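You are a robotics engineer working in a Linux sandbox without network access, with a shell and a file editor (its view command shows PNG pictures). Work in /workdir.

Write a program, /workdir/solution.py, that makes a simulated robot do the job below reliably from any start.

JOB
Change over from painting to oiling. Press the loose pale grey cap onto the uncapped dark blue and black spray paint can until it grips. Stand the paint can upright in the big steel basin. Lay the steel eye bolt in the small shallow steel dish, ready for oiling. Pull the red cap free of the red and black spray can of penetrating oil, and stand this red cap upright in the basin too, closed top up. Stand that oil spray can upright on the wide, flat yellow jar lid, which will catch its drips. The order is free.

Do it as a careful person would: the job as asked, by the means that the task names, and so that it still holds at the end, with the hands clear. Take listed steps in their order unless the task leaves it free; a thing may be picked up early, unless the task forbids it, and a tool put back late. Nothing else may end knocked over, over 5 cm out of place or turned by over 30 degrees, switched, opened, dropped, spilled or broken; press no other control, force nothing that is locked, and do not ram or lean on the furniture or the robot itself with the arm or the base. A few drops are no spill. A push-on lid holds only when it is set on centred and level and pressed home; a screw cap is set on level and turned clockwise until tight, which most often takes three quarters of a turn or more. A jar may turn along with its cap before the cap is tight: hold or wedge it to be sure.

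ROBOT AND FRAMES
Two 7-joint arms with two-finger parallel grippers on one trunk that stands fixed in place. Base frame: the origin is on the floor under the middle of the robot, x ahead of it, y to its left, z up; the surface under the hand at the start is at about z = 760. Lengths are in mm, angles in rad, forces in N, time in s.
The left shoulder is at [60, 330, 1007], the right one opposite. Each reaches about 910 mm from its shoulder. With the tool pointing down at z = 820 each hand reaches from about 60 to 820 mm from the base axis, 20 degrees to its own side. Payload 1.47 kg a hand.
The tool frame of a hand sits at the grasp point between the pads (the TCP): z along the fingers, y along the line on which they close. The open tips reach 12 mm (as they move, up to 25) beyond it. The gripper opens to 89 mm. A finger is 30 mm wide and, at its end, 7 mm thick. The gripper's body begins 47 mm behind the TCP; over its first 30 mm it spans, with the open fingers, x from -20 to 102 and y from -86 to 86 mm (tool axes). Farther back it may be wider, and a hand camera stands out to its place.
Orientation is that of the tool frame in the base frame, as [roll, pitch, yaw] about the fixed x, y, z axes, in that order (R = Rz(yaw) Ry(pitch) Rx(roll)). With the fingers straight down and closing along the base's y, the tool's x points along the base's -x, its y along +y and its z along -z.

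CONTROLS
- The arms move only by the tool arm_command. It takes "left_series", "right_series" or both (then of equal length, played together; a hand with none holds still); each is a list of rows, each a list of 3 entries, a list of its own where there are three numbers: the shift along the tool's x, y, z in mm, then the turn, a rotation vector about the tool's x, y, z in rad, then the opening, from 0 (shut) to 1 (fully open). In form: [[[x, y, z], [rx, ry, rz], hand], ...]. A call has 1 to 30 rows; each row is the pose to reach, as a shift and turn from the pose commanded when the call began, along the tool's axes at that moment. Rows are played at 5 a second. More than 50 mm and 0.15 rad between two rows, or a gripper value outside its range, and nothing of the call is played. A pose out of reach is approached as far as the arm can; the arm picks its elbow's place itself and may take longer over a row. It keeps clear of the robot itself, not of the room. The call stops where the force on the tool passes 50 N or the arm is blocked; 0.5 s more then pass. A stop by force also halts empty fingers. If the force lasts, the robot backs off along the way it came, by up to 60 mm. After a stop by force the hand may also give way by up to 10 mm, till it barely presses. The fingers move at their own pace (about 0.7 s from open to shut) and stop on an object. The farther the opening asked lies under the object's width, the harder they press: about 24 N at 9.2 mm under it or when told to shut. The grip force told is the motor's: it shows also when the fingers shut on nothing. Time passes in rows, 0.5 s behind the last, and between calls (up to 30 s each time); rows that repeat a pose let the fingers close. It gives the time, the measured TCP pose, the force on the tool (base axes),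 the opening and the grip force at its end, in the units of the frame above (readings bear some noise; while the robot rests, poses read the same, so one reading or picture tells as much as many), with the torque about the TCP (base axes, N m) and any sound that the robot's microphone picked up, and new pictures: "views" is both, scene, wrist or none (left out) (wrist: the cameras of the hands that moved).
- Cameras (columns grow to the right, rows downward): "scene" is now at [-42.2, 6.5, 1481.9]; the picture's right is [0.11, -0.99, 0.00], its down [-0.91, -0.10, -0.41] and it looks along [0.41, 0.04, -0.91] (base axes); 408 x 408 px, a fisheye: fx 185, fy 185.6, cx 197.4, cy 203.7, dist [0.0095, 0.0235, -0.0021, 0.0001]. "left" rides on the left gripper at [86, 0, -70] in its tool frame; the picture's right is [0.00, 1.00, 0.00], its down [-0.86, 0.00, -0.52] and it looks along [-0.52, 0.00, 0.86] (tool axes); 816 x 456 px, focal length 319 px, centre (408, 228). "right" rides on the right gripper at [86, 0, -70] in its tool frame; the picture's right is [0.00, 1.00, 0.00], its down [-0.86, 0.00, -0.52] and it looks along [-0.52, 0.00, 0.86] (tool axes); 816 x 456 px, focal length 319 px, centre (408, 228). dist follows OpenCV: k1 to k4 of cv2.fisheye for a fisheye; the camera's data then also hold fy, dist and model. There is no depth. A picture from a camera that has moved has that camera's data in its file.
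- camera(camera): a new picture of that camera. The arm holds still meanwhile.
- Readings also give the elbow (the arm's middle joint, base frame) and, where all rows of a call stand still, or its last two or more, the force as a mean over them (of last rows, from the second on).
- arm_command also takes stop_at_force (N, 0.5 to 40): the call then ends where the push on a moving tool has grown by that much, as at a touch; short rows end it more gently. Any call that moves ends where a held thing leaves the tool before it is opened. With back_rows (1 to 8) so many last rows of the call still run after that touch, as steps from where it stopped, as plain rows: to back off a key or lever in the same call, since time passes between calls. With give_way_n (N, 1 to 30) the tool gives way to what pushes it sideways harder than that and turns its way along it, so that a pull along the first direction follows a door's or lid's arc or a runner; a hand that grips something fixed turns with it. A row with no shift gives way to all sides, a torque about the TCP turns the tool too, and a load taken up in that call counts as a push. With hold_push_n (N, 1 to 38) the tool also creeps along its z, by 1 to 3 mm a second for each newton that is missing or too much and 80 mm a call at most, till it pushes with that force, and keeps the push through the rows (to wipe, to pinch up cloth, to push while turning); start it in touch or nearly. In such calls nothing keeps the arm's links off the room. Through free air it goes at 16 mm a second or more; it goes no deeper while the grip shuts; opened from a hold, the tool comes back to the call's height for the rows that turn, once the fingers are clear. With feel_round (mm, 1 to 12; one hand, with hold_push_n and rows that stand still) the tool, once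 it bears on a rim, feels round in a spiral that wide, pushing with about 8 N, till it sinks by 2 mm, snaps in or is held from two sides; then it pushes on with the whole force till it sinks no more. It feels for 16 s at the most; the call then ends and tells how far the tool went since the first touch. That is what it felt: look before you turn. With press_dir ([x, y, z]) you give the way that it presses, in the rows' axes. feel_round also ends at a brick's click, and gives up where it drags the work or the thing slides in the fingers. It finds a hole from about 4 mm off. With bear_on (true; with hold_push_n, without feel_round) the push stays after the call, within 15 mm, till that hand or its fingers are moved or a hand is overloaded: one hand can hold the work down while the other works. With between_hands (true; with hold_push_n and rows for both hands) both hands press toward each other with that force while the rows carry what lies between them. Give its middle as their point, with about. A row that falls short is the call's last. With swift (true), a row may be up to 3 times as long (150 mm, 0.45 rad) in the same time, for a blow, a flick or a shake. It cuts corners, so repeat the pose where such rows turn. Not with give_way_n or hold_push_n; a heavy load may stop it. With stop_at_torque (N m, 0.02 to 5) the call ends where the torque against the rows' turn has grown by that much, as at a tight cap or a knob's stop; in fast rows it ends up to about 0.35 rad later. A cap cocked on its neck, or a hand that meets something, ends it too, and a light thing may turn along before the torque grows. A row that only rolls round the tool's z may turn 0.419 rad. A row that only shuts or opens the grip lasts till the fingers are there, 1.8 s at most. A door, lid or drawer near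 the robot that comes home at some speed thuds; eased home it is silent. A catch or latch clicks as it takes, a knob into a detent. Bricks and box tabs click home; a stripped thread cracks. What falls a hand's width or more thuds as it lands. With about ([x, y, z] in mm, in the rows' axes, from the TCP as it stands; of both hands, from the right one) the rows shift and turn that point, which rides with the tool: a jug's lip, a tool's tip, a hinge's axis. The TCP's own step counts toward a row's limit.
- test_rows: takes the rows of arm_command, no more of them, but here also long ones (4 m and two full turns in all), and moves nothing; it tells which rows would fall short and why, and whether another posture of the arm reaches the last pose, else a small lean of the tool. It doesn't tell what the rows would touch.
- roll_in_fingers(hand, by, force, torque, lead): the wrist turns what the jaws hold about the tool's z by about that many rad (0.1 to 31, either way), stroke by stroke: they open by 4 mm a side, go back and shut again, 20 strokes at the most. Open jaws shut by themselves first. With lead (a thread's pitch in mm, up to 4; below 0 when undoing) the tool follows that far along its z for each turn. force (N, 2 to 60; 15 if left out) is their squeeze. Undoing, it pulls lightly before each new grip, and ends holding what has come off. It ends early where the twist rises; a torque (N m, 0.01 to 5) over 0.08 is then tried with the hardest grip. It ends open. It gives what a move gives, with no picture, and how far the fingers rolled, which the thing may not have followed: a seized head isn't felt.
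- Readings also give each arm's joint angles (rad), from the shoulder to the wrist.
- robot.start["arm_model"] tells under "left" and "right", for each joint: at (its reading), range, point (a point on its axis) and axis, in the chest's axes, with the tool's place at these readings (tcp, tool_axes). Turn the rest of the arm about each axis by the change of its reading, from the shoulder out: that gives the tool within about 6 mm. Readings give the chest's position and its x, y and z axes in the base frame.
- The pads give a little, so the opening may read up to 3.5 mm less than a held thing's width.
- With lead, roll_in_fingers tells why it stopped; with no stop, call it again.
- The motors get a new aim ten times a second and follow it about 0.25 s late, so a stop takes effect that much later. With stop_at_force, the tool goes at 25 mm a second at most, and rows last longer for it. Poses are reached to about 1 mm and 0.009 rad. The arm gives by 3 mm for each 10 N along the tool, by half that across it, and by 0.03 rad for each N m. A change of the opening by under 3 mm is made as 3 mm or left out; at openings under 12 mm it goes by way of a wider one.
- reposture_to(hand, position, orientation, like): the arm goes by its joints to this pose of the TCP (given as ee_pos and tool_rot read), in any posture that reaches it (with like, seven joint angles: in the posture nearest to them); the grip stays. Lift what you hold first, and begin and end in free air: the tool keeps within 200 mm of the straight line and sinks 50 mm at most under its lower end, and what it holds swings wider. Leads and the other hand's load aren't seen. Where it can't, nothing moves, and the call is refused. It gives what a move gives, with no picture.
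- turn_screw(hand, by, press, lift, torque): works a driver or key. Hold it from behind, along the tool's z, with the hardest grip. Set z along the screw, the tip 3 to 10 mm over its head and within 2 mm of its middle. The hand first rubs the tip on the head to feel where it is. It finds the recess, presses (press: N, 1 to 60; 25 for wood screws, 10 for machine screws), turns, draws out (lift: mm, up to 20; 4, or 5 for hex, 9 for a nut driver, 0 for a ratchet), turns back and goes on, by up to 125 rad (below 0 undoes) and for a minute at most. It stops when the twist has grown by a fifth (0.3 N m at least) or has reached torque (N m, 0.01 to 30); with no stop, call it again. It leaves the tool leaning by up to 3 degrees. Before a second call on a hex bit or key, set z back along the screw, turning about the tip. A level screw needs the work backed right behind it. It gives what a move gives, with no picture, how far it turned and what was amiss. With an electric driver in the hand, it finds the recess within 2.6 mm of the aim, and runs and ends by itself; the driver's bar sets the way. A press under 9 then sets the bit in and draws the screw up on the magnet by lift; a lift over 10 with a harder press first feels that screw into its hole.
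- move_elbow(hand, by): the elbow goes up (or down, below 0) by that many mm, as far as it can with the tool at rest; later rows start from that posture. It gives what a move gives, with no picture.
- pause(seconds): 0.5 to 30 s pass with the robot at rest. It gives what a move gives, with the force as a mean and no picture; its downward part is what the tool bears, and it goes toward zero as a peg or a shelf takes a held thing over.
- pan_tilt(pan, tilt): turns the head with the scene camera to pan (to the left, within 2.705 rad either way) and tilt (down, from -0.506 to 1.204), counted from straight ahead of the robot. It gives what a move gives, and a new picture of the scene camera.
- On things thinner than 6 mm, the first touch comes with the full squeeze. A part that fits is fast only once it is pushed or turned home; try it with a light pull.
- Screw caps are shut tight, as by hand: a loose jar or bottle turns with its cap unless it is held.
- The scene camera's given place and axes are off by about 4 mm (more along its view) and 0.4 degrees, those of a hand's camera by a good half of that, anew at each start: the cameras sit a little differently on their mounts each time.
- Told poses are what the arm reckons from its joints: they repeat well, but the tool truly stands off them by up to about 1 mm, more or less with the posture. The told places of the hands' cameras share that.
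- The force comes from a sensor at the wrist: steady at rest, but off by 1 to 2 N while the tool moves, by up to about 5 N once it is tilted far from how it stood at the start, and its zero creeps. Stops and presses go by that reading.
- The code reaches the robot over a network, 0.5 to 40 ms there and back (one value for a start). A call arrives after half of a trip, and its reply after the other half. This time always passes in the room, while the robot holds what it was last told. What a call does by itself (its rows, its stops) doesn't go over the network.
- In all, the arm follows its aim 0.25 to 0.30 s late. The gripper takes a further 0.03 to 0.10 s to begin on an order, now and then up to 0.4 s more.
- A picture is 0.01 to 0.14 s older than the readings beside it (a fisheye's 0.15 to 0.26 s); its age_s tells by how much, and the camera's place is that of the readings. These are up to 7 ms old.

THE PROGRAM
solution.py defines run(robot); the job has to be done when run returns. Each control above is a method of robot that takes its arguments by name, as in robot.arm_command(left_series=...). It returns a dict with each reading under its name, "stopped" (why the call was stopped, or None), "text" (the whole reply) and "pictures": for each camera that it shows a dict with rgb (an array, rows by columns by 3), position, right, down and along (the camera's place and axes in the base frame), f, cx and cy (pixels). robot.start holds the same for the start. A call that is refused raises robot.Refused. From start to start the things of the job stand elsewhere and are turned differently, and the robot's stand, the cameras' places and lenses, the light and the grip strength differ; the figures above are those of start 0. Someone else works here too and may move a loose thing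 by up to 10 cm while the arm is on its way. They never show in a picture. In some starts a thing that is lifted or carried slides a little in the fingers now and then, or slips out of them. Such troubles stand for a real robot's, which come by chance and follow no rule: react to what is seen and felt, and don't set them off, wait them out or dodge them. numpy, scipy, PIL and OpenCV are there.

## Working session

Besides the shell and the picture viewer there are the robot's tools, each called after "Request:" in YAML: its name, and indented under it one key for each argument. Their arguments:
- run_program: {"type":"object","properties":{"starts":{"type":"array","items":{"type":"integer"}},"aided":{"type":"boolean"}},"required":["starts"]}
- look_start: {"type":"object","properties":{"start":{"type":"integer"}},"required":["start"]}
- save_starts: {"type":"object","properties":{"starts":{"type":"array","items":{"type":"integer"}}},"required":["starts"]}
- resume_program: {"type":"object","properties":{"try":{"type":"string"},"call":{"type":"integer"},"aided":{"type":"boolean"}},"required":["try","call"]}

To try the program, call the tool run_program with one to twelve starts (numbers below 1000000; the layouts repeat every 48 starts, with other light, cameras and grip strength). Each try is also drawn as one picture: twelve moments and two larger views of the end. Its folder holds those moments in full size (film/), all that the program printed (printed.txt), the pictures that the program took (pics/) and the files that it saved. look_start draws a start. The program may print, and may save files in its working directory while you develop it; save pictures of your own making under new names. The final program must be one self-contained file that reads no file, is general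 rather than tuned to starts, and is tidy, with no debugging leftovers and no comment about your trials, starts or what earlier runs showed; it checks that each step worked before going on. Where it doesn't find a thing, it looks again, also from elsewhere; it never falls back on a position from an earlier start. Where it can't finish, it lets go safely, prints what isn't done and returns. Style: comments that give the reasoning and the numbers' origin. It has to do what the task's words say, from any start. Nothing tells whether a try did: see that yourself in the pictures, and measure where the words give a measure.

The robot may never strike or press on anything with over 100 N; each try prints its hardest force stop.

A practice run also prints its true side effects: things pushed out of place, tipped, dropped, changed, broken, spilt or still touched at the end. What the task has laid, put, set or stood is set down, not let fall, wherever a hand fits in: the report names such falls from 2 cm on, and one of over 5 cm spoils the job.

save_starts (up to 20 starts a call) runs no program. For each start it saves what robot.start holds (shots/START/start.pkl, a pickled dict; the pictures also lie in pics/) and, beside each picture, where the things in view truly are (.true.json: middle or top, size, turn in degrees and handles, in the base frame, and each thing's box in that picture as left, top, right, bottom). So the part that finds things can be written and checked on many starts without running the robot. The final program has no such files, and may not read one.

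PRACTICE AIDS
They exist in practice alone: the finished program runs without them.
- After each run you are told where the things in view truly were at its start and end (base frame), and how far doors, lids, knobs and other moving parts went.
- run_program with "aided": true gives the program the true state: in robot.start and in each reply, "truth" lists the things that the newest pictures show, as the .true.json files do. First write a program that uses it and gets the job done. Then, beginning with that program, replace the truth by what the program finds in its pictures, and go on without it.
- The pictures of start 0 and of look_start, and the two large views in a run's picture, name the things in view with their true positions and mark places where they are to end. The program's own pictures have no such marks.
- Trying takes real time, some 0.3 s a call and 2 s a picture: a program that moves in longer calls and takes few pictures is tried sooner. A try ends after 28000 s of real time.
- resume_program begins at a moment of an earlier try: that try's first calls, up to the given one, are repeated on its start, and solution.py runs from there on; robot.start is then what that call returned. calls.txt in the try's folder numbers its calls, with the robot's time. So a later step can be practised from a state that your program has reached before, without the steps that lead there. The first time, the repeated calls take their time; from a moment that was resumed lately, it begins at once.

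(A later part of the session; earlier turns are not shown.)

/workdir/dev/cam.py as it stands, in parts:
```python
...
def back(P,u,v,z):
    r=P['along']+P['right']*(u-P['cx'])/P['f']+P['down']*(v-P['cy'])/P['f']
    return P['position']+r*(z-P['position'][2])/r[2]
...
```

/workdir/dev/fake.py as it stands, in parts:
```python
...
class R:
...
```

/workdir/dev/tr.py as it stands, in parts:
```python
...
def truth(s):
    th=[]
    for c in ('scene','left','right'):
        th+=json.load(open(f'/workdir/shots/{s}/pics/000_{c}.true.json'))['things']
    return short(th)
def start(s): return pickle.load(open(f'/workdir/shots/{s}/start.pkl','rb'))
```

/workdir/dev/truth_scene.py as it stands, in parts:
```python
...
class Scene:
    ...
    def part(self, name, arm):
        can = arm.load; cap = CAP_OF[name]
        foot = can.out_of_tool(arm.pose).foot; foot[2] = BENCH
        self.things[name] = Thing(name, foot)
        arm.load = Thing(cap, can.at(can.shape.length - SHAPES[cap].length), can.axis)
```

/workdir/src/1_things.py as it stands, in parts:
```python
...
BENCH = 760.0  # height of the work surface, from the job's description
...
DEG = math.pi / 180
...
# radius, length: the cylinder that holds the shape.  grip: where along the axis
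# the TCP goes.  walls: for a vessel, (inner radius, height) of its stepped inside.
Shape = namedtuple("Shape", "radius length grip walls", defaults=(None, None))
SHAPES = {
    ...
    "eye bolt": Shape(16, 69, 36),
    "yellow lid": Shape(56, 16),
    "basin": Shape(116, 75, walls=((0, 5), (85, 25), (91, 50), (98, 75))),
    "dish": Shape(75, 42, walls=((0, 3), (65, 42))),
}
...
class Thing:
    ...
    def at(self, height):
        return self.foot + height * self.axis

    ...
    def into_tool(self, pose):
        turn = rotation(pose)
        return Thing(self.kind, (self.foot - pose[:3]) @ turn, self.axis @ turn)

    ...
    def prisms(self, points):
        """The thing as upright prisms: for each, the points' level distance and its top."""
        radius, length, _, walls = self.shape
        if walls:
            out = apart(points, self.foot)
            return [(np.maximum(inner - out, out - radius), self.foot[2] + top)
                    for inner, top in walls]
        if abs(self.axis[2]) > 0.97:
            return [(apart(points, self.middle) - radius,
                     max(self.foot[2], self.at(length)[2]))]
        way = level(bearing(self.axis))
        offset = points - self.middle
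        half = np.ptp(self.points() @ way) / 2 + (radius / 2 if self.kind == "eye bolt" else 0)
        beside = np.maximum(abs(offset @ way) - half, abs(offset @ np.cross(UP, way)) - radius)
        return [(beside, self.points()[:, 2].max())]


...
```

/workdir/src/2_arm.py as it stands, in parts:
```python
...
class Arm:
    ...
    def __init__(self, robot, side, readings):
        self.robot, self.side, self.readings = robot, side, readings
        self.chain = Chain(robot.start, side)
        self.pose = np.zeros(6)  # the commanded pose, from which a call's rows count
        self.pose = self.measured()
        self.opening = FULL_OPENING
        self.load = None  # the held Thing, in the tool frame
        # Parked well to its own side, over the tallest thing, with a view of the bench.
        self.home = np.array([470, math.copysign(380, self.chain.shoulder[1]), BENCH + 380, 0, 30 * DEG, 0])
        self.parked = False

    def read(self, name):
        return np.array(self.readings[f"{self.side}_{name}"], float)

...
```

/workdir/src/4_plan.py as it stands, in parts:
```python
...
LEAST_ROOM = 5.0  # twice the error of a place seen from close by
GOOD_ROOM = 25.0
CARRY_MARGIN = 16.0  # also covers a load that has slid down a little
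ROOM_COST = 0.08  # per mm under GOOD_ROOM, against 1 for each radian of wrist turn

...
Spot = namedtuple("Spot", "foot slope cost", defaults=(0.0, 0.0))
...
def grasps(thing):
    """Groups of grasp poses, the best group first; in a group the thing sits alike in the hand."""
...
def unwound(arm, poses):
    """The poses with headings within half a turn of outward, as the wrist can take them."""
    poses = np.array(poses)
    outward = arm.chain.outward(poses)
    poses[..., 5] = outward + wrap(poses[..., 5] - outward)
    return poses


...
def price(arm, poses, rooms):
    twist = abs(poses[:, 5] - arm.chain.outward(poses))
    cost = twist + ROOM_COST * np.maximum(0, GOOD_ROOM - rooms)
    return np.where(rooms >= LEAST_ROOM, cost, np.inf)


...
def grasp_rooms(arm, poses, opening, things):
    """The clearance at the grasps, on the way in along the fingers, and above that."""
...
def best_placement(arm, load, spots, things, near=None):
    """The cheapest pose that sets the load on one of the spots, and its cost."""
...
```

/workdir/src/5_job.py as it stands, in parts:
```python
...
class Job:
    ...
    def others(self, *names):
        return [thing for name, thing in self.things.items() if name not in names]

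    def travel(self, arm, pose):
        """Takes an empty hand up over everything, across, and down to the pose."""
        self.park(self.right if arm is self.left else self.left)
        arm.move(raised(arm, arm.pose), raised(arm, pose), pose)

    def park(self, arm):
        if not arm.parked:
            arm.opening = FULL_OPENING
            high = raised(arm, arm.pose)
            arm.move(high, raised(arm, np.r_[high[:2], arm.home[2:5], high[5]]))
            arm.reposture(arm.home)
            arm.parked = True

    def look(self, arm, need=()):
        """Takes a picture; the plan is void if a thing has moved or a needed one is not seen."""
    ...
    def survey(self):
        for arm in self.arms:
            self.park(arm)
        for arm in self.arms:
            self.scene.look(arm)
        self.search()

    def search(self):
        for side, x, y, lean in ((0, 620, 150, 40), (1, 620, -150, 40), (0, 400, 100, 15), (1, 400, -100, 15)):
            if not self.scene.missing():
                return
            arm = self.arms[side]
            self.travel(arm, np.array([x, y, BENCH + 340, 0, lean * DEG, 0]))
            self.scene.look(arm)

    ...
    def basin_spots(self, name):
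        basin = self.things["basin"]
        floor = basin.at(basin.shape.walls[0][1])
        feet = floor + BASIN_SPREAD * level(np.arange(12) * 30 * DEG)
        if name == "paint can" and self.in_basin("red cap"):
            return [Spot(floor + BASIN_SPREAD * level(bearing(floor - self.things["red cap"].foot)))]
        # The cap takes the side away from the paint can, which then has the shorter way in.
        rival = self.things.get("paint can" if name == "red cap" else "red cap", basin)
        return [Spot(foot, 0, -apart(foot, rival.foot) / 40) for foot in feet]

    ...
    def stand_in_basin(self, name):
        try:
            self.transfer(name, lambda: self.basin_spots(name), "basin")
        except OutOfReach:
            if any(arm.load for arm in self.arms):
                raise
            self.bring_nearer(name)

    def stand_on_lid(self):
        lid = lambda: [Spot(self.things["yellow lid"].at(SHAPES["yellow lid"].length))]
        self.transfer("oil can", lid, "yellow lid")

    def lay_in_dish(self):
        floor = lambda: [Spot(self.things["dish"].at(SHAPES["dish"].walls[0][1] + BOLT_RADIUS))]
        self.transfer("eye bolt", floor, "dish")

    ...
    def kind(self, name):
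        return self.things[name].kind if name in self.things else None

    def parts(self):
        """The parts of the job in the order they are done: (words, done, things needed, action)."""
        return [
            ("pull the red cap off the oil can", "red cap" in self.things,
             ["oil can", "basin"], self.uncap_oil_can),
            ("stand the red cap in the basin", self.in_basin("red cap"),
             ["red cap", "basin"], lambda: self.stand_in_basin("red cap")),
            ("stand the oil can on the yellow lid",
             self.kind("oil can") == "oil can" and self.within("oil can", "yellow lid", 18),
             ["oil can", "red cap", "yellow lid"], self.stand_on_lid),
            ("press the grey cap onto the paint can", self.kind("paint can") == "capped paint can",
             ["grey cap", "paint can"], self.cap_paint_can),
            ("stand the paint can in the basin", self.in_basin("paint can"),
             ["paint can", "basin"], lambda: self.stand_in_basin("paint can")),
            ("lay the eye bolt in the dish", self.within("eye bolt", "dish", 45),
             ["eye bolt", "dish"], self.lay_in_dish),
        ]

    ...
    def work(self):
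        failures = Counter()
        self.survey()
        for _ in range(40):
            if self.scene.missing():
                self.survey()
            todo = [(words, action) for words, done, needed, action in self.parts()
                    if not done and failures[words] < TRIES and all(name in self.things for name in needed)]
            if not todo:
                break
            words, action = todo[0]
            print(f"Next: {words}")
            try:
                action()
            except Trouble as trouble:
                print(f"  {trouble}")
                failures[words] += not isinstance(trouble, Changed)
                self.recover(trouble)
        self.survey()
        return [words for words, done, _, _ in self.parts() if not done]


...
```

```bash
cd /workdir && cat dev/truth_scene.py dev/fake.py dev/tr.py dev/cam.py dev/pp.sh dev/mont.py
```

```text
import pickle, time
np.set_printoptions(precision=1, suppress=True, linewidth=160)
NAMES = {'spray can': 'paint can', 'penetrating oil can': 'oil can', 'eye bolt': 'eye bolt', 'steel basin': 'basin', 'steel parts dish': 'dish', 'yellow jar lid': 'yellow lid'}
def true_things(truth):
    out = {}
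    for t in truth or []:
        n = NAMES.get(t['name'])
        if t['name'] == 'lid': n = 'grey cap' if abs(min(t['size']) - 51) < 2.5 else 'red cap'
        if n: out[n] = t
    return out

class Scene:
    def __init__(self, robot, arms):
        self.robot, self.arms = robot, arms
        self.things = {}; self.seen = set(); self.ground = []; self.n = 0; self.raw = {}; self.held = set()
        self.take_in(robot.start)
        self.ground = [t.foot[:2] for t in self.things.values()] + [[500,-50]]
    def take_in(self, reply):
        T = true_things(reply.get('truth')); self.raw.update(T); self.seen = set()
        held = {a.load.kind.replace('capped ', '') for a in self.arms if a.load}
        for a in self.arms:
            if a.load and a.load.kind.startswith('capped'): held.add(CAP_OF[a.load.kind[7:]])
        for n, t in T.items():
            c = np.array(t['centre'], float)
            if n in held:
                for a in self.arms:
                    if a.load and a.load.kind.replace('capped ', '') == n:
                        ref = a.load.at(26.5) if n == 'eye bolt' else a.load.at(SHAPES[n].length / 2)
                        d = (c - a.measured()[:3]) @ rotation(a.measured()) - ref
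                        if abs(d).max() > 2.5 or (t.get('tilt', 0) > 1): print('      in hand', n, 'off by', d, 'tilt', t.get('tilt'))
                        if abs(d).max() > 1.5: a.load.foot += d
                continue
            if n == 'eye bolt':
                ax = level(t['yaw'] * DEG); th = Thing(n, c - 26.5 * ax, ax)
            else:
                if t.get('tilt', 0) > 10: print('TILTED', n, t); raise SystemExit
                th = Thing(n, c - UP * SHAPES[n].length / 2)
            if n in self.things and apart(self.things[n].foot, th.foot) > 15: print('      MOVED', n, self.things[n].foot, th.foot, 't', self.arms[0].readings['time_s'], [a.pose[:3] for a in self.arms])
            self.things[n] = th; self.seen.add(n)
        for can, cap in CAP_OF.items():
            if can in self.things and cap in self.things and self.things[cap].foot[2] > 860 and apart(self.things[can].foot, self.things[cap].foot) < 15:
                self.things[can] = Thing('capped ' + can, self.things[can].foot); del self.things[cap]
            elif can in self.things and cap not in self.things and cap not in held and cap in self.raw and self.raw[cap]['centre'][2] > 880 and can not in held:
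                self.things[can] = Thing('capped ' + can, self.things[can].foot)
    def look(self, arm):
        reply = arm.call('camera', camera=arm.side); self.take_in(reply); self.n += 1
        P = dict(reply['pictures'][arm.side]); rgb = P.pop('rgb')
        cv2.imwrite(f'v{self.n:03d}.png', rgb[..., ::-1])
        pickle.dump({'cam': P, 'side': arm.side, 'truth': true_things(reply.get('truth')), 'raw': dict(self.raw),
                     'poses': {a.side: a.measured() for a in self.arms}, 'gaps': {a.side: a.gap for a in self.arms},
                     'joints': {a.side: a.read('joint angles') for a in self.arms},
                     'loads': {a.side: a.load and (a.load.kind, a.load.foot, a.load.axis) for a in self.arms},
                     'things': {n: (t.kind, t.foot, t.axis) for n, t in self.things.items()}}, open(f'v{self.n:03d}.pkl', 'wb'))
        print('      look', self.n, arm.side, 't', arm.readings['time_s'], arm.pose[:3], arm.pose[3:] / DEG, 'q', arm.read('joint angles'), 'gap', arm.gap, arm.read('grip_force'))
        return self.seen
    def missing(self):
        need = ['paint can', 'oil can', 'eye bolt', 'basin', 'dish', 'yellow lid'] + [cap for can, cap in CAP_OF.items() if can in self.things and self.things[can].kind == can]
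        return [n for n in need if n not in self.things]
    def forget(self, name): self.things.pop(name, None)
    def lift(self, name, arm, pose=None): return self.things.pop(name).into_tool(arm.measured() if pose is None else pose)
    def put(self, thing):
        name = thing.kind.replace('capped ', ''); self.things[name] = thing; return name
    def part(self, name, arm):
        can = arm.load; cap = CAP_OF[name]
        foot = can.out_of_tool(arm.pose).foot; foot[2] = BENCH
        self.things[name] = Thing(name, foot)
        arm.load = Thing(cap, can.at(can.shape.length - SHAPES[cap].length), can.axis)


"""Kinematic stand-in for quick checks of the planner"""
import sys,time; sys.path.insert(0,'/workdir/dev'); sys.path.insert(0,'/workdir')
import importlib.util, numpy as np, json
from tr import *
spec=importlib.util.spec_from_file_location('sol','/workdir/solution.py'); S=importlib.util.module_from_spec(spec); spec.loader.exec_module(S)
class R:
    class Refused(Exception): pass
    def __init__(s,n):
        s.start=start(n); th=[]
        for c in ('scene','left','right'): th+=json.load(open(f'/workdir/shots/{n}/pics/000_{c}.true.json'))['things']
        if not any(t['name']=='lid' and t['size'][2]==51 for t in th):
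            b=[t for t in th if t['name']=='steel basin'][0]['centre']; th.append({'name':'lid','centre':[b[0]-70,b[1]+230,786],'size':[66,66,51]})
        s.start['truth']=th
if __name__=='__main__':
  for n in map(int,sys.argv[1:]):
    j=S.Job(R(n)); T=j.things; t0=time.time(); D=S.DEG
    def show(name,spots):
        p=S.best_pick(j.arms,T[name],spots,j.others(name))
        if not p: return name+':NONE'
        g=S.unwound(p.arm,S.grasps(T[name])[p.group][p.index])
        return f"{name[:4]}:{p.arm.side[0]} l{g[4]/D:.0f} t{g[3]/D:.0f} h{g[5]/D:.0f} c{p.cost:.1f}"
    out=[]
    p=S.plan_uncapping(j.left,j.right,T['oil can'],j.others('oil can'))
    if p: out.append(f'inplace h{p.hold[5]/D:.0f} p{p.pull[5]/D:.0f} l{p.pull[4]/D:.0f}')
    else:
        for k,sp in enumerate(j.free_spots('oil can')[:25]):
            p=S.plan_uncapping(j.left,j.right,S.Thing('capped oil can',sp.foot),j.others('oil can'))
            if p: out.append(f'spot{k} {sp.foot[:2]} h{p.hold[5]/D:.0f} p{p.pull[5]/D:.0f} '+show('oil can',[sp])); T['oil can']=S.Thing('oil can',sp.foot); break
        else: out.append('NOSPOT')
    T['oil can']=S.Thing('oil can',T['oil can'].foot)
    out.append(show('oil can',[S.Spot(T['yellow lid'].at(16))])); T['oil can']=S.Thing('oil can',T['yellow lid'].at(16))
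    out.append(show('grey cap',[S.Spot(T['paint can'].at(147))])); del T['grey cap']; T['paint can']=S.Thing('capped paint can',T['paint can'].foot)
    out.append(show('paint can',j.basin_spots('paint can')[:3])); del T['paint can']
    out.append(show('eye bolt',[S.Spot(T['dish'].at(7))]))
    print(n,' | '.join(out),f'{time.time()-t0:.1f}s')
import json,pickle,glob,os,numpy as np
SHORT={'spray can':'paint','penetrating oil can':'oil','eye bolt':'bolt','steel basin':'basin','steel parts dish':'dish','yellow jar lid':'yellow'}
def short(things):
    out={}
    for t in things:
        n=t['name']
        if n=='lid': n='grey' if max(t['size'][2],0)>48 else 'red'
        out.setdefault(SHORT.get(n,n),t)
    return out
def truth(s):
    th=[]
    for c in ('scene','left','right'):
        th+=json.load(open(f'/workdir/shots/{s}/pics/000_{c}.true.json'))['things']
    return short(th)
def start(s): return pickle.load(open(f'/workdir/shots/{s}/start.pkl','rb'))
import numpy as np, cv2, pickle, glob
from scipy.spatial.transform import Rotation as Rot
def proj(P,X):
    d=np.asarray(X,float)-P['position']; z=d@P['along']
    return np.stack([P['cx']+P['f']*(d@P['right'])/z,P['cy']+P['f']*(d@P['down'])/z],-1)
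def back(P,u,v,z):
    r=P['along']+P['right']*(u-P['cx'])/P['f']+P['down']*(v-P['cy'])/P['f']
    return P['position']+r*(z-P['position'][2])/r[2]
def load(pat): return pickle.load(open(sorted(glob.glob(pat))[0],'rb'))
def pose(st,h): return np.array(st[h+'_ee_pos'],float),Rot.from_euler('xyz',st[h+'_tool_rot']).as_matrix()
#!/bin/bash
grep -v '^     err' $1/printed.txt | sed -E 's/ rot \[[^]]*\]//; s/ q \[[^]]*\]//; s/stops so far[^]]*//' | cut -c1-${2:-260}
import sys, cv2, numpy as np
def montage(files, cols, out, scale=1.0):
    ims=[cv2.imread(f) for f in files]
    ims=[cv2.resize(i,None,fx=scale,fy=scale,interpolation=cv2.INTER_AREA if scale<1 else cv2.INTER_CUBIC) for i in ims]
    h=max(i.shape[0] for i in ims); w=max(i.shape[1] for i in ims)
    rows=(len(ims)+cols-1)//cols
    M=np.zeros((rows*h,cols*w,3),np.uint8)
    for k,(i,f) in enumerate(zip(ims,files)):
        r,c=divmod(k,cols); M[r*h:r*h+i.shape[0],c*w:c*w+i.shape[1]]=i
        cv2.putText(M,'/'.join(f.split('/')[-3:]),(c*w+3,r*h+14),0,0.45,(0,255,255),1)
    cv2.imwrite(out,M)
if __name__=='__main__':
    montage(sys.argv[4:],int(sys.argv[2]),sys.argv[1],float(sys.argv[3]))
```

View /workdir/start0/pics/000_left.png

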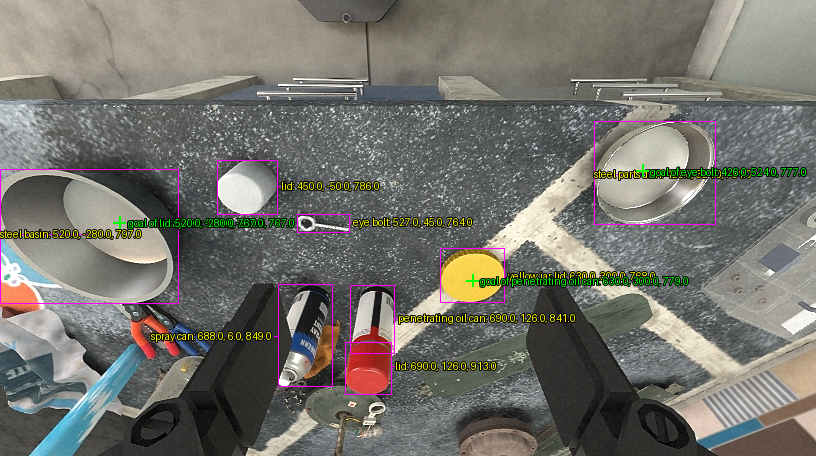

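View /workdir/shots/0/pics/000_right.png

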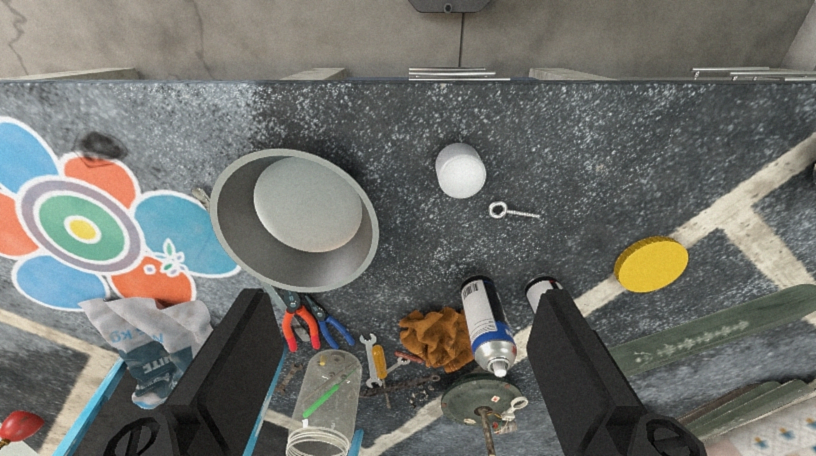

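```bash
cd /workdir && cat > dev/t4.py <<'E'
import sys; sys.path.insert(0,'/workdir/dev')
from fake import *
j=S.Job(R(0)); T=j.things
b=T['eye bolt']; print(b.foot,b.axis)
for g,c in enumerate(S.grasps(b)[:4]):
    for arm in j.arms:
        p=S.unwound(arm,c); r=S.grasp_rooms(arm,p,26,j.others('eye bolt'))
        load=b.into_tool(p[0])
        print(g,arm.side,p,r,S.best_placement(arm,load,[S.Spot(T['dish'].at(7))],j.others('eye bolt'),p[0]))
E
python dev/t4.py
```

```text
[522.4  18.9 764. ] [0.2 1.  0. ]
0 left [[528.6  54.4 785.9   0.    0.    1.4]] [62.5] (array([427.6, 533.4, 788.9,   0. ,   0. ,   1.4]), np.float64(inf))
0 right [[528.6  54.4 785.9   0.    0.    1.4]] [62.5] (array([427.6, 533.4, 788.9,   0. ,   0. ,   1.4]), np.float64(inf))
1 left [[528.6  54.4 785.9   0.    0.   -1.7]] [46.3] (array([427.6, 533.4, 788.9,   0. ,   0. ,  -1.7]), np.float64(inf))
1 right [[528.6  54.4 785.9   0.    0.   -1.7]] [46.3] (array([427.6, 533.4, 788.9,   0. ,   0. ,  -1.7]), np.float64(inf))
2 left [[527.7  49.2 788.5   0.    0.2   1.4]] [47.8] (array([426.7, 528.2, 791.5,   0. ,   0.2,   1.4]), np.float64(inf))
2 right [[527.7  49.2 788.5   0.    0.2   1.4]] [47.8] (array([426.7, 528.2, 791.5,   0. ,   0.2,   1.4]), np.float64(inf))
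3 left [[529.6  59.5 788.5   0.    0.2  -1.7]] [68.5] (array([428.6, 538.5, 791.5,   0. ,   0.2,  -1.7]), np.float64(inf))
3 right [[529.6  59.5 788.5   0.    0.2  -1.7]] [68.5] (array([428.6, 538.5, 791.5,   0. ,   0.2,  -1.7]), np.float64(inf))
```

```bash
cd /workdir && python - <<'E'
import re
p='src/1_things.py'; s=open(p).read()
s=s.replace('''# the TCP goes.  walls: for a vessel, (inner radius, height) of its stepped inside.
Shape = namedtuple("Shape", "radius length grip walls", defaults=(None, None))''','''# the TCP goes.  floor: the height at which things stand on or in it.  walls: for
# a vessel, (inner radius, height) of its stepped inside.
Shape = namedtuple("Shape", "radius length grip floor walls", defaults=(None, None, None))''')
s=s.replace('''Shape(56, 16),''','''Shape(56, 16, floor=16),''')
s=s.replace('''Shape(116, 75, walls=((0, 5), (85, 25), (91, 50), (98, 75))),''','''Shape(116, 75, floor=5, walls=((85, 25), (91, 50), (98, 75))),''')
s=s.replace('''Shape(75, 42, walls=((0, 3), (65, 42))),''','''Shape(75, 42, floor=3, walls=((65, 42),)),''')
s=s.replace("radius, length, _, walls = self.shape","radius, length, _, _, walls = self.shape")
open(p,'w').write(s)
p='src/5_job.py'; s=open(p).read()
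s=s.replace("basin.at(basin.shape.walls[0][1])","basin.at(basin.shape.floor)").replace('SHAPES["yellow lid"].length','SHAPES["yellow lid"].floor').replace('SHAPES["dish"].walls[0][1]','SHAPES["dish"].floor')
open(p,'w').write(s)
E
cat > dev/build_aided.sh <<'E'
cd /workdir && cat src/1_things.py src/2_arm.py dev/truth_scene.py src/4_plan.py src/5_job.py > solution.py
E
sh dev/build_aided.sh; python dev/fake.py $(seq 0 47) | cut -c1-230
python - <<'E'
import sys; sys.path.insert(0,'/workdir/dev')
from cam import *; from tr import *
import numpy as np
for s in range(48):
    T=truth(s); b=T['basin']['centre']; print(s,(round(b[0]-520),round(b[1]+280)),end='; ')
P=start(0)['pictures']['right']
for uv in [(125,362),(285,340),(360,430),(60,450)]: print(back(P,*uv,760))
E
```

```text
0 inplace h-85 p75 l30 | oil :l l20 t0 h-15 c2.1 | grey:r l20 t0 h30 c3.2 | pain:r l20 t0 h30 c1.9 | eye :l l0 t0 h80 c6.3 1.9s
1 inplace h-95 p85 l10 | oil :l l20 t0 h-30 c2.7 | grey:r l20 t0 h30 c3.2 | pain:l l20 t0 h-30 c1.5 | eye :l l0 t0 h-11 c3.7 1.5s
2 inplace h-75 p65 l30 | oil :l l20 t0 h-45 c3.3 | grey:l l20 t0 h-30 c2.9 | pain:l l20 t0 h-30 c1.2 | eye :l l0 t0 h25 c3.8 1.5s
3 inplace h-95 p85 l30 | oil :l l20 t0 h-30 c2.8 | grey:r l20 t0 h30 c2.9 | pain:r l20 t0 h15 c1.0 | eye :l l0 t0 h-52 c3.8 1.6s
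4 inplace h-85 p95 l30 | oil :l l20 t0 h-30 c3.1 | grey:l l30 t0 h-45 c5.0 | pain:l l30 t0 h-15 c3.5 | eye :l l0 t0 h-96 c5.2 2.0s
5 inplace h-85 p95 l30 | oil :l l20 t0 h-30 c2.7 | grey:r l20 t0 h30 c2.9 | pain:r l20 t0 h15 c0.9 | eye :l l0 t0 h-5 c2.5 1.4s
6 spot0 [550.  90.] h-95 p85 oil :l l20 t0 h-15 c2.9 | oil :l l20 t0 h-30 c2.8 | grey:r l20 t0 h30 c2.5 | pain:r l20 t0 h30 c1.7 | eye :l l0 t0 h-6 c1.7 2.0s
7 inplace h-85 p55 l30 | oil :l l20 t0 h-15 c2.3 | grey:r l20 t0 h30 c3.4 | pain:r l20 t0 h15 c1.3 | eye :l l0 t0 h-79 c4.1 1.3s
8 spot0 [580. 150.] h-95 p85 oil :l l20 t0 h-15 c3.3 | oil :l l20 t0 h-15 c2.0 | grey:r l20 t0 h30 c3.2 | pain:r l20 t0 h15 c1.0 | eye :l l0 t0 h-1 c5.1 2.0s
9 inplace h-85 p75 l30 | oil :l l20 t0 h-30 c2.8 | grey:r l20 t0 h30 c2.5 | pain:r l20 t0 h15 c1.1 | eye :l l0 t0 h-58 c3.2 1.3s
10 inplace h-85 p55 l30 | oil :l l20 t0 h-15 c2.2 | grey:r l20 t0 h30 c2.9 | pain:r l20 t0 h30 c1.5 | eye :l l0 t0 h79 c3.7 1.3s
11 inplace h-85 p55 l30 | oil :l l20 t0 h-15 c2.6 | grey:r l20 t0 h30 c3.3 | pain:r l20 t0 h15 c1.1 | eye :l l0 t0 h21 c3.9 1.2s
12 inplace h-95 p85 l20 | oil :l l20 t0 h-15 c2.2 | grey:r l20 t0 h30 c3.1 | pain:l l20 t0 h-30 c1.7 | eye :r l12 t0 h46 c3.4 1.6s
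13 inplace h-75 p65 l30 | oil :l l20 t0 h-75 c3.7 | grey:r l20 t0 h30 c2.8 | pain:r l20 t0 h30 c1.8 | eye :l l0 t0 h-55 c3.0 1.5s
14 inplace h-95 p85 l20 | oil :l l20 t0 h-30 c2.7 | grey:r l20 t0 h30 c3.6 | pain:r l20 t0 h30 c1.9 | eye :l l0 t0 h5 c3.4 1.5s
15 inplace h-85 p75 l30 | oil :l l20 t0 h-30 c2.9 | grey:r l20 t0 h30 c3.0 | pain:r l20 t0 h15 c1.2 | eye :l l0 t0 h-15 c3.8 1.4s
16 inplace h-95 p85 l20 | oil :l l20 t0 h-30 c2.9 | grey:r l20 t0 h30 c3.3 | pain:r l20 t0 h15 c1.3 | eye :l l0 t0 h-45 c2.7 1.3s
17 inplace h-75 p105 l30 | oil :l l20 t0 h-30 c2.7 | grey:r l20 t0 h30 c2.8 | pain:r l20 t0 h15 c0.8 | eye :l l0 t0 h-99 c5.5 1.5s
18 spot0 [580. 180.] h-105 p75 oil :l l30 t0 h-15 c4.8 | oil :l l20 t0 h-15 c2.0 | grey:r l20 t0 h30 c2.6 | pain:r l20 t0 h30 c2.0 | eye :l l0 t0 h-42 c4.8 2.1s
19 spot2 [550. 180.] h-105 p75 oil :l l20 t0 h-15 c3.9 | oil :l l20 t0 h-15 c1.9 | grey:r l20 t0 h30 c3.0 | pain:r l20 t0 h30 c2.3 | eye :l l0 t0 h-10 c4.0 2.2s
20 spot0 [640.  90.] h-85 p95 oil :l l40 t0 h-15 c5.8 | oil :l l10 t0 h-15 c3.1 | grey:r l20 t0 h60 c3.0 | pain:r l20 t0 h45 c2.1 | eye :l l0 t0 h83 c5.6 2.2s
21 NOSPOT | oil :l l20 t0 h-15 c2.3 | grey:l l20 t0 h-30 c3.1 | pain:r l20 t0 h45 c2.6 | eye :l l0 t0 h-8 c3.3 2.2s
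22 inplace h-95 p45 l30 | oil :l l20 t0 h-15 c1.8 | grey:l l20 t0 h-30 c3.4 | pain:l l20 t0 h-15 c2.2 | eye :r l12 t0 h58 c3.2 1.3s
23 spot0 [550.  60.] h-105 p75 oil :l l20 t0 h-15 c2.9 | oil :l l20 t0 h-30 c2.9 | grey:r l20 t0 h15 c3.4 | pain:r l20 t0 h30 c0.5 | eye :l l0 t0 h-93 c3.6 1.8s
24 inplace h-85 p75 l30 | oil :l l20 t0 h-30 c2.9 | grey:r l20 t0 h30 c3.3 | pain:r l20 t0 h15 c1.1 | eye :l l0 t0 h-86 c5.4 1.6s
25 inplace h-85 p75 l30 | oil :l l20 t0 h-15 c2.0 | grey:l l20 t0 h-45 c3.3 | pain:l l20 t0 h-30 c1.1 | eye :l l0 t0 h-71 c5.0 1.5s
26 spot0 [640. 180.] h-95 p85 oil :l l20 t0 h-15 c2.9 | oil :l l20 t0 h-15 c2.0 | grey:r l20 t0 h30 c2.8 | pain:l l20 t0 h-30 c1.7 | eye :l l0 t0 h-1 c2.5 1.8s
27 spot0 [610. 120.] h-105 p75 oil :l l20 t0 h-15 c3.0 | oil :l l20 t0 h-15 c2.6 | grey:l l20 t0 h-30 c3.1 | pain:r l30 t0 h30 c2.5 | eye :l l0 t0 h-54 c4.2 2.4s
28 inplace h-95 p85 l20 | oil :l l20 t0 h-30 c2.6 | grey:r l20 t0 h30 c3.1 | pain:r l20 t0 h15 c1.5 | eye :l l0 t0 h35 c5.2 1.7s
29 spot0 [550. 120.] h-105 p75 oil :l l30 t0 h-15 c4.4 | oil :l l20 t0 h-30 c2.9 | grey:l l20 t0 h-30 c2.7 | pain:r l20 t0 h30 c1.0 | eye :l l0 t0 h-18 c2.8 1.7s
30 inplace h-95 p65 l30 | oil :l l20 t0 h-15 c2.0 | grey:r l20 t0 h45 c2.6 | pain:l l20 t0 h-30 c1.1 | eye :l l0 t0 h-17 c2.8 1.2s
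31 inplace h-85 p55 l30 | oil :l l20 t0 h-15 c2.3 | grey:r l20 t0 h45 c3.3 | pain:r l20 t0 h45 c2.0 | eye :l l0 t0 h16 c2.8 1.5s
32 inplace h-95 p85 l10 | oil :l l20 t0 h-30 c2.4 | grey:l l20 t0 h-60 c2.6 | pain:l l20 t0 h-60 c0.9 | eye :r l0 t0 h84 c3.1 1.3s
33 inplace h-85 p55 l30 | oil :l l20 t0 h-15 c2.4 | grey:r l20 t0 h30 c3.3 | pain:r l20 t0 h30 c1.6 | eye :l l0 t0 h-2 c3.9 1.5s
34 spot0 [580. 240.] h-105 p75 oil :l l20 t0 h-15 c4.5 | oil :l l20 t0 h-15 c2.0 | grey:l l20 t0 h-30 c2.6 | pain:r l20 t0 h30 c0.9 | eye :l l0 t0 h-21 c3.5 1.5s
35 inplace h-95 p85 l30 | oil :l l20 t0 h-15 c2.0 | grey:l l20 t0 h-45 c2.9 | pain:l l20 t0 h-30 c1.4 | eye :l l0 t0 h40 c4.2 1.5s
36 spot0 [640. 150.] h-95 p85 oil :l l20 t0 h-15 c3.4 | oil :l l20 t0 h-15 c1.9 | grey:r l20 t0 h30 c2.9 | pain:r l20 t0 h30 c1.9 | eye :l l0 t0 h-43 c3.8 2.0s
37 inplace h-85 p55 l30 | oil :l l20 t0 h-30 c2.7 | grey:r l20 t0 h30 c2.9 | pain:r l20 t0 h30 c1.7 | eye :l l0 t0 h64 c3.6 1.5s
38 NOSPOT | oil :l l30 t0 h-15 c3.1 | grey:r l20 t0 h30 c3.1 | pain:r l20 t0 h45 c2.7 | eye :l l12 t0 h54 c5.9 2.1s
39 inplace h-95 p85 l30 | oil :l l20 t0 h-45 c3.3 | grey:r l20 t0 h30 c2.9 | pain:r l20 t0 h30 c1.4 | eye :l l0 t0 h-12 c2.4 1.4s
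40 inplace h-85 p95 l30 | oil :l l20 t0 h-15 c2.5 | grey:r l20 t0 h45 c2.8 | pain:r l20 t0 h30 c1.2 | eye :r l0 t0 h27 c3.0 1.3s
41 spot17 [520. 150.] h-75 p105 oil :l l20 t0 h-15 c5.7 | oil :l l20 t0 h-15 c1.7 | grey:l l20 t0 h-45 c3.5 | pain:r l20 t0 h45 c2.8 | eye :l l0 t0 h27 c5.5 2.6s
42 spot2 [610. 150.] h-105 p75 oil :l l20 t0 h-15 c3.6 | oil :l l20 t0 h-15 c2.1 | grey:r l20 t0 h30 c2.6 | pain:r l20 t0 h30 c1.9 | eye :l l0 t0 h-10 c2.8 1.6s
43 inplace h-95 p85 l30 | oil :l l20 t0 h-45 c2.8 | grey:r l20 t0 h30 c2.8 | pain:r l20 t0 h30 c1.7 | eye :l l0 t0 h42 c4.1 1.6s
44 inplace h-85 p55 l30 | oil :l l20 t0 h-15 c2.3 | grey:r l20 t0 h30 c2.9 | pain:l l20 t0 h-15 c2.2 | eye :l l0 t0 h27 c3.3 1.4s
45 inplace h-75 p105 l10 | oil :l l20 t0 h-30 c2.6 | grey:r l20 t0 h30 c3.2 | pain:r l20 t0 h15 c1.1 | eye :l l0 t0 h-34 c2.5 1.2s
46 inplace h-95 p85 l20 | oil :l l20 t0 h-15 c1.9 | grey:r l20 t0 h30 c2.7 | pain:r l20 t0 h30 c1.9 | eye :l l0 t0 h-1 c4.6 1.5s
47 spot0 [640. 120.] h-95 p85 oil :r l20 t0 h30 c3.0 | oil :l l20 t0 h-30 c2.4 | grey:l l20 t0 h-45 c2.6 | pain:r l20 t0 h30 c1.5 | eye :l l0 t0 h-70 c4.2 1.8s
0 (0, 0); 1 (0, 0); 2 (50, 50); 3 (100, 0); 4 (50, 0); 5 (50, 0); 6 (100, 0); 7 (100, -50); 8 (50, 0); 9 (50, -50); 10 (50, 0); 11 (100, 50); 12 (0, 0); 13 (50, 0); 14 (50, -50); 15 (100, 0); 16 (50, 0); 17 (50, -50); 18 (100, 0); 19 (50, 0); 20 (100, 50); 21 (100, 50); 22 (50, 50); 23 (0, 50); 24 (100, 0); 25 (50, 50); 26 (50, 50); 27 (100, 50); 28 (50, -50); 29 (100, 50); 30 (50, 50); 31 (100, 50); 32 (-150, -100); 33 (50, 50); 34 (100, 50); 35 (0, 50); 36 (50, 0); 37 (50, 0); 38 (50, 0); 39 (50, 0); 40 (-150, 0); 41 (0, -50); 42 (100, 0); 43 (50, 0); 44 (50, 50); 45 (0, -50); 46 (50, -50); 47 (50, 0); [ 911.17774933 -756.93466514  760.        ]
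[ 838.97639277 -384.50412444  760.        ]
[1202.01307513 -253.64088204  760.        ]
[ 1307.70670483 -1126.00302835   760.        ]
```

View /workdir/shots/0/pics/000_scene.png

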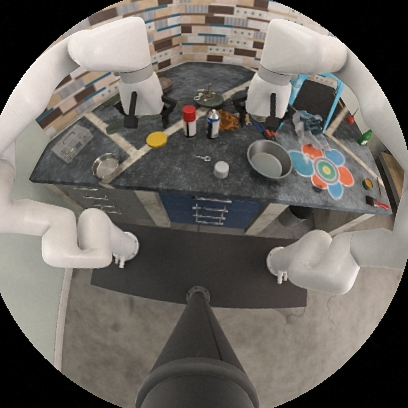

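```bash
cd /workdir && python - <<'E'
p='src/2_arm.py'; s=open(p).read()
s=s.replace('''        # Parked well to its own side, over the tallest thing, with a view of the bench.
        self.home = np.array([470, math.copysign(380, self.chain.shoulder[1]), BENCH + 380, 0, 30 * DEG, 0])
''','''        self.sign = math.copysign(1, self.chain.shoulder[1])  # of y on its own side
        # Parked high and so far to its own side that the other hand may cross over.
        self.home = np.array([420, self.sign * 520, BENCH + 380, 0, 30 * DEG, 0])
''')
open(p,'w').write(s)
p='src/4_plan.py'; s=open(p).read()
s=s.replace('''    cost = twist + ROOM_COST * np.maximum(0, GOOD_ROOM - rooms)
    return np.where(rooms >= LEAST_ROOM, cost, np.inf)''','''    across = np.maximum(0, -arm.sign * poses[:, 1])
    cost = twist + ROOM_COST * np.maximum(0, GOOD_ROOM - rooms) + (across / 150) ** 2
    return np.where((rooms >= LEAST_ROOM) & (across < MOST_ACROSS), cost, np.inf)''')
s=s.replace('''ROOM_COST = 0.08''','''MOST_ACROSS = 270.0  # any farther over the middle and a hand would near the parked one
ROOM_COST = 0.08''')
open(p,'w').write(s)
p='src/5_job.py'; s=open(p).read()
s=s.replace("words, action = todo[0]","words, action = min(todo, key=lambda part: failures[part[0]])")
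s=s.replace('''             ["paint can", "basin"], lambda: self.stand_in_basin("paint can")),''','''             ["paint can", "basin"] + ["capped"] * (self.kind("paint can") != "capped paint can"), lambda: self.stand_in_basin("paint can")),''')
s=s.replace('''        for arm in self.arms:
            self.park(arm)
        for arm in self.arms:
            self.scene.look(arm)
        self.search()
''','''        for arm in self.arms:
            self.travel(arm, np.array([500, arm.sign * 220, BENCH + 380, 0, 35 * DEG, 0]))
            self.scene.look(arm)
        self.search()
''')
s=s.replace('''        self.survey()
        return [words''','''        self.survey()
        for arm in self.arms:
            self.park(arm)
        return [words''')
open(p,'w').write(s)
E
sh dev/build_aided.sh
```

```text
(no output)
```

Request:
run_program:
  starts: [0,3]
  aided: true

```text
start 0: the program ran to its end; ended at 200 s after 136 calls; force stops 0; side effects: none; picture: runs/009_start0/film.png
truly, at the start (base frame, mm): spray can middle [688.0, 6.0, 849.0], turned -165.0 degrees; steel basin middle [520.0, -280.0, 797.0], turned -90.0 degrees; eye bolt middle [527.0, 45.0, 764.0], turned 80.0 degrees; steel parts dish middle [426.0, 524.0, 781.0], turned 21.0 degrees; penetrating oil can middle [690.0, 126.0, 841.0], turned 79.0 degrees; lid middle [690.0, 126.0, 913.0], turned 79.0 degrees; yellow jar lid middle [630.0, 300.0, 768.0], turned -90.0 degrees; lid middle [450.0, -50.0, 786.0], turned -90.0 degrees
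truly, at the end (base frame, mm): spray can middle [478.0, -281.0, 853.0], turned 180.0 degrees; steel basin middle [520.0, -280.0, 797.0], turned -90.0 degrees; eye bolt middle [427.0, 525.0, 778.0], turned 30.0 degrees; steel parts dish middle [426.0, 524.0, 781.0], turned 21.0 degrees; penetrating oil can middle [630.0, 300.0, 857.0], turned 94.0 degrees; lid middle [560.0, -279.0, 787.0], turned 4.0 degrees; yellow jar lid middle [630.0, 300.0, 768.0], turned -90.0 degrees; lid middle [478.0, -281.0, 937.0], turned -108.0 degrees; parts case latch middle [557.0, 766.0, 810.0], turned to -0.0 degrees (shut 0.0, open 90.0)
truly, parts that move: parts case latch turns from 0 (shut) to 90 (open) degrees: -0 at the start, -0 to -0 on the way, -0 at the end; top middle drawer unit drawer slides from 0 (shut) to 455 (open) mm: 0 at the start, 0 to 0 on the way, 0 at the end; green motor shaft turns from 0 (shut) to 360 (open) degrees: -0 at the start, -0 to -0 on the way, -0 at the end; second middle drawer unit drawer slides from 0 (shut) to 455 (open) mm: 0 at the start, 0 to 0 on the way, 0 at the end; blue pliers handle turns from 0 (shut) to 32 (open) degrees: 0 at the start, 0 to 0 on the way, 0 at the end; red pliers handle turns from 0 (shut) to 32 (open) degrees: -0 at the start, -0 to -0 on the way, -0 at the end; third middle drawer unit drawer slides from 0 (shut) to 455 (open) mm: 0 at the start, 0 to 0 on the way, 0 at the end; top left drawer unit drawer slides from 0 (shut) to 455 (open) mm: 0 at the start, 0 to 0 on the way, 0 at the end

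      look 15 right t 111.0 [626.1 -29.4 984.7] [ 0. 20. 30.] q [-1.9 -0.5  2.3  1.7  0.5  0.8 -0.3] gap 64.7 24.4
   press 3.0 1.4001749445125142 [1.4 0.8 3.3] [-0.3 -0.1 -0.2] False
   press 4.0 1.4001749445125142 [1.4 0.8 4.5] [-0.3 -0.1 -0.2] False
   press 5.0 1.4001749445125142 [1.  0.6 5.6] [-0.3 -0.1 -0.2] False
   press 6.0 1.4001749445125142 [0.6 0.4 6.8] [-0.3  0.  -0.3] False
   press 7.0 1.4001749445125142 [0.1 0.3 7.9] [-0.2  0.  -0.3] False
   press 8.0 1.4001749445125142 [0.2 0.3 7.9] [-0.2  0.  -0.3] False
   press 9.0 1.4001749445125142 [-0.3  0.3  9.1] [-0.2  0.1 -0.3] False
   press 10.0 1.4001749445125142 [-0.8  0.1 10.2] [-0.1  0.2 -0.4] False
   press 11.0 1.4001749445125142 [-1.1 -0.1 11.2] [ 0.   0.3 -0.4] False
   press 12.0 1.4001749445125142 [-1.6 -0.3 12.2] [ 0.3  0.4 -0.5] False
   press 13.0 1.4001749445125142 [-2.  -0.2 12.2] [ 0.2  0.2 -1.5] True
      look 16 right t 130.4 [ 662.9   -9.  1017. ] [ 0.  20.  30.1] q [-2.1 -0.6  2.3  1.4  0.6  1.  -0.3] gap 88.7 0.0
Next: stand the paint can in the basin
      look 17 right t 131.7 [ 661.8   -8.5 1018.4] [ 0. 20. 30.] q [-2.1 -0.6  2.3  1.4  0.6  1.  -0.3] gap 88.7 0.0
      look 18 right t 139.5 [ 573.4 -149.6 1030.8] [ 0.  20.  21.9] q [-1.6  0.1  2.   2.  -0.1  0.8  0. ] gap 64.7 23.6
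      look 19 right t 142.8 [ 477.4 -281.3 1006.3] [ 0.  20.1 15. ] q [-2.1  0.7  2.3  2.4 -0.6  0.9  0.3] gap 64.7 23.6
      look 20 right t 152.2 [ 449.7 -288.4 1023.5] [-0.1 20.  14.8] q [-2.1  0.8  2.4  2.5 -0.6  1.   0.3] gap 88.7 0.0
Next: lay the eye bolt in the dish
      look 21 left t 161.7 [528.6  54.4 997.4] [ 0.  0. 80.] q [-1.6 -0.6  1.9  1.6  0.6  1.4  1.6] gap 88.7 0.1
      look 22 left t 163.2 [528.6  54.4 870.9] [ 0.  0. 80.] q [-1.7 -0.7  2.   1.8  0.7  1.1  1.5] gap 88.7 0.0
      look 23 left t 174.3 [489.3 249.6 803. ] [ 0.1  0.1 59.4] q [-1.7 -0.5  1.9  2.3  0.7  0.8  0.7] gap 7.5 24.4
      look 24 left t 178.4 [450.3 445.1 845. ] [ 0.1  0.1 38.8] q [-1.8 -0.3  1.5  2.4  0.4  0.7  0.1] gap 7.5 24.0
      look 25 left t 180.7 [433.7 528.9 834.1] [ 0.1  0.1 30. ] q [-2.3 -0.2  1.8  2.4  0.3  0.7 -0.2] gap 7.5 24.1
      look 26 left t 188.1 [434.1 529.4 885.5] [ 0.1  0.2 29.9] q [-1.9 -0.2  1.3  2.3  0.3  0.9 -0.2] gap 25.5 0.1
      look 27 left t 191.5 [ 500.  220. 1140.] [ 0. 35.  0.] q [-1.  -1.   0.8  2.2  0.9  1.1 -0.4] gap 25.5 0.1
      look 28 right t 197.0 [ 500. -220. 1140.] [ 0. 35.  0.] q [-0.5 -0.7  0.6  2.2  0.4  0.9 -0.1] gap 88.7 0.0
The job is done.

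start 3: the program crashed; ended at 11 s after 6 calls; force stops 0; side effects: none; picture: runs/009_start3/film.png
truly, at the start (base frame, mm): spray can middle [712.0, -92.0, 849.0], turned -150.0 degrees; steel basin middle [620.0, -280.0, 797.0], turned -90.0 degrees; eye bolt middle [599.0, 66.0, 764.0], turned 128.0 degrees; steel parts dish middle [550.0, 346.0, 781.0], turned 57.0 degrees; penetrating oil can middle [703.0, 57.0, 841.0], turned 96.0 degrees; lid middle [703.0, 57.0, 913.0], turned 96.0 degrees; yellow jar lid middle [730.0, 300.0, 768.0], turned -90.0 degrees; lid middle [550.0, -50.0, 786.0], turned -90.0 degrees
truly, at the end (base frame, mm): spray can middle [712.0, -92.0, 849.0], turned -150.0 degrees; steel basin middle [620.0, -280.0, 797.0], turned -90.0 degrees; eye bolt middle [599.0, 66.0, 764.0], turned 128.0 degrees; steel parts dish middle [550.0, 346.0, 781.0], turned 57.0 degrees; penetrating oil can middle [703.0, 57.0, 841.0], turned 96.0 degrees; lid middle [703.0, 57.0, 913.0], turned 96.0 degrees; yellow jar lid middle [730.0, 300.0, 768.0], turned -90.0 degrees
Traceback (most recent call last):
  File "solution.py", line 1048, in run
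    undone = Job(robot).work()
  File "solution.py", line 1021, in work
    self.survey()
    ~~~~~~~~~~~^^
  File "solution.py", line 733, in survey
    self.travel(arm, np.array([500, arm.sign * 220, BENCH + 380, 0, 35 * DEG, 0]))
    ~~~~~~~~~~~^^^^^^^^^^^^^^^^^^^^^^^^^^^^^^^^^^^^^^^^^^^^^^^^^^^^^^^^^^^^^^^^^^^
  File "solution.py", line 708, in travel
    arm.move(raised(arm, arm.pose), raised(arm, pose), pose)
    ~~~~~~~~^^^^^^^^^^^^^^^^^^^^^^^^^^^^^^^^^^^^^^^^^^^^^^^^
  File "solution.py", line 367, in move
    raise Trouble(f"the {self.side} arm fell short of its aim")
<run_path>.Trouble: the left arm fell short of its aim
```

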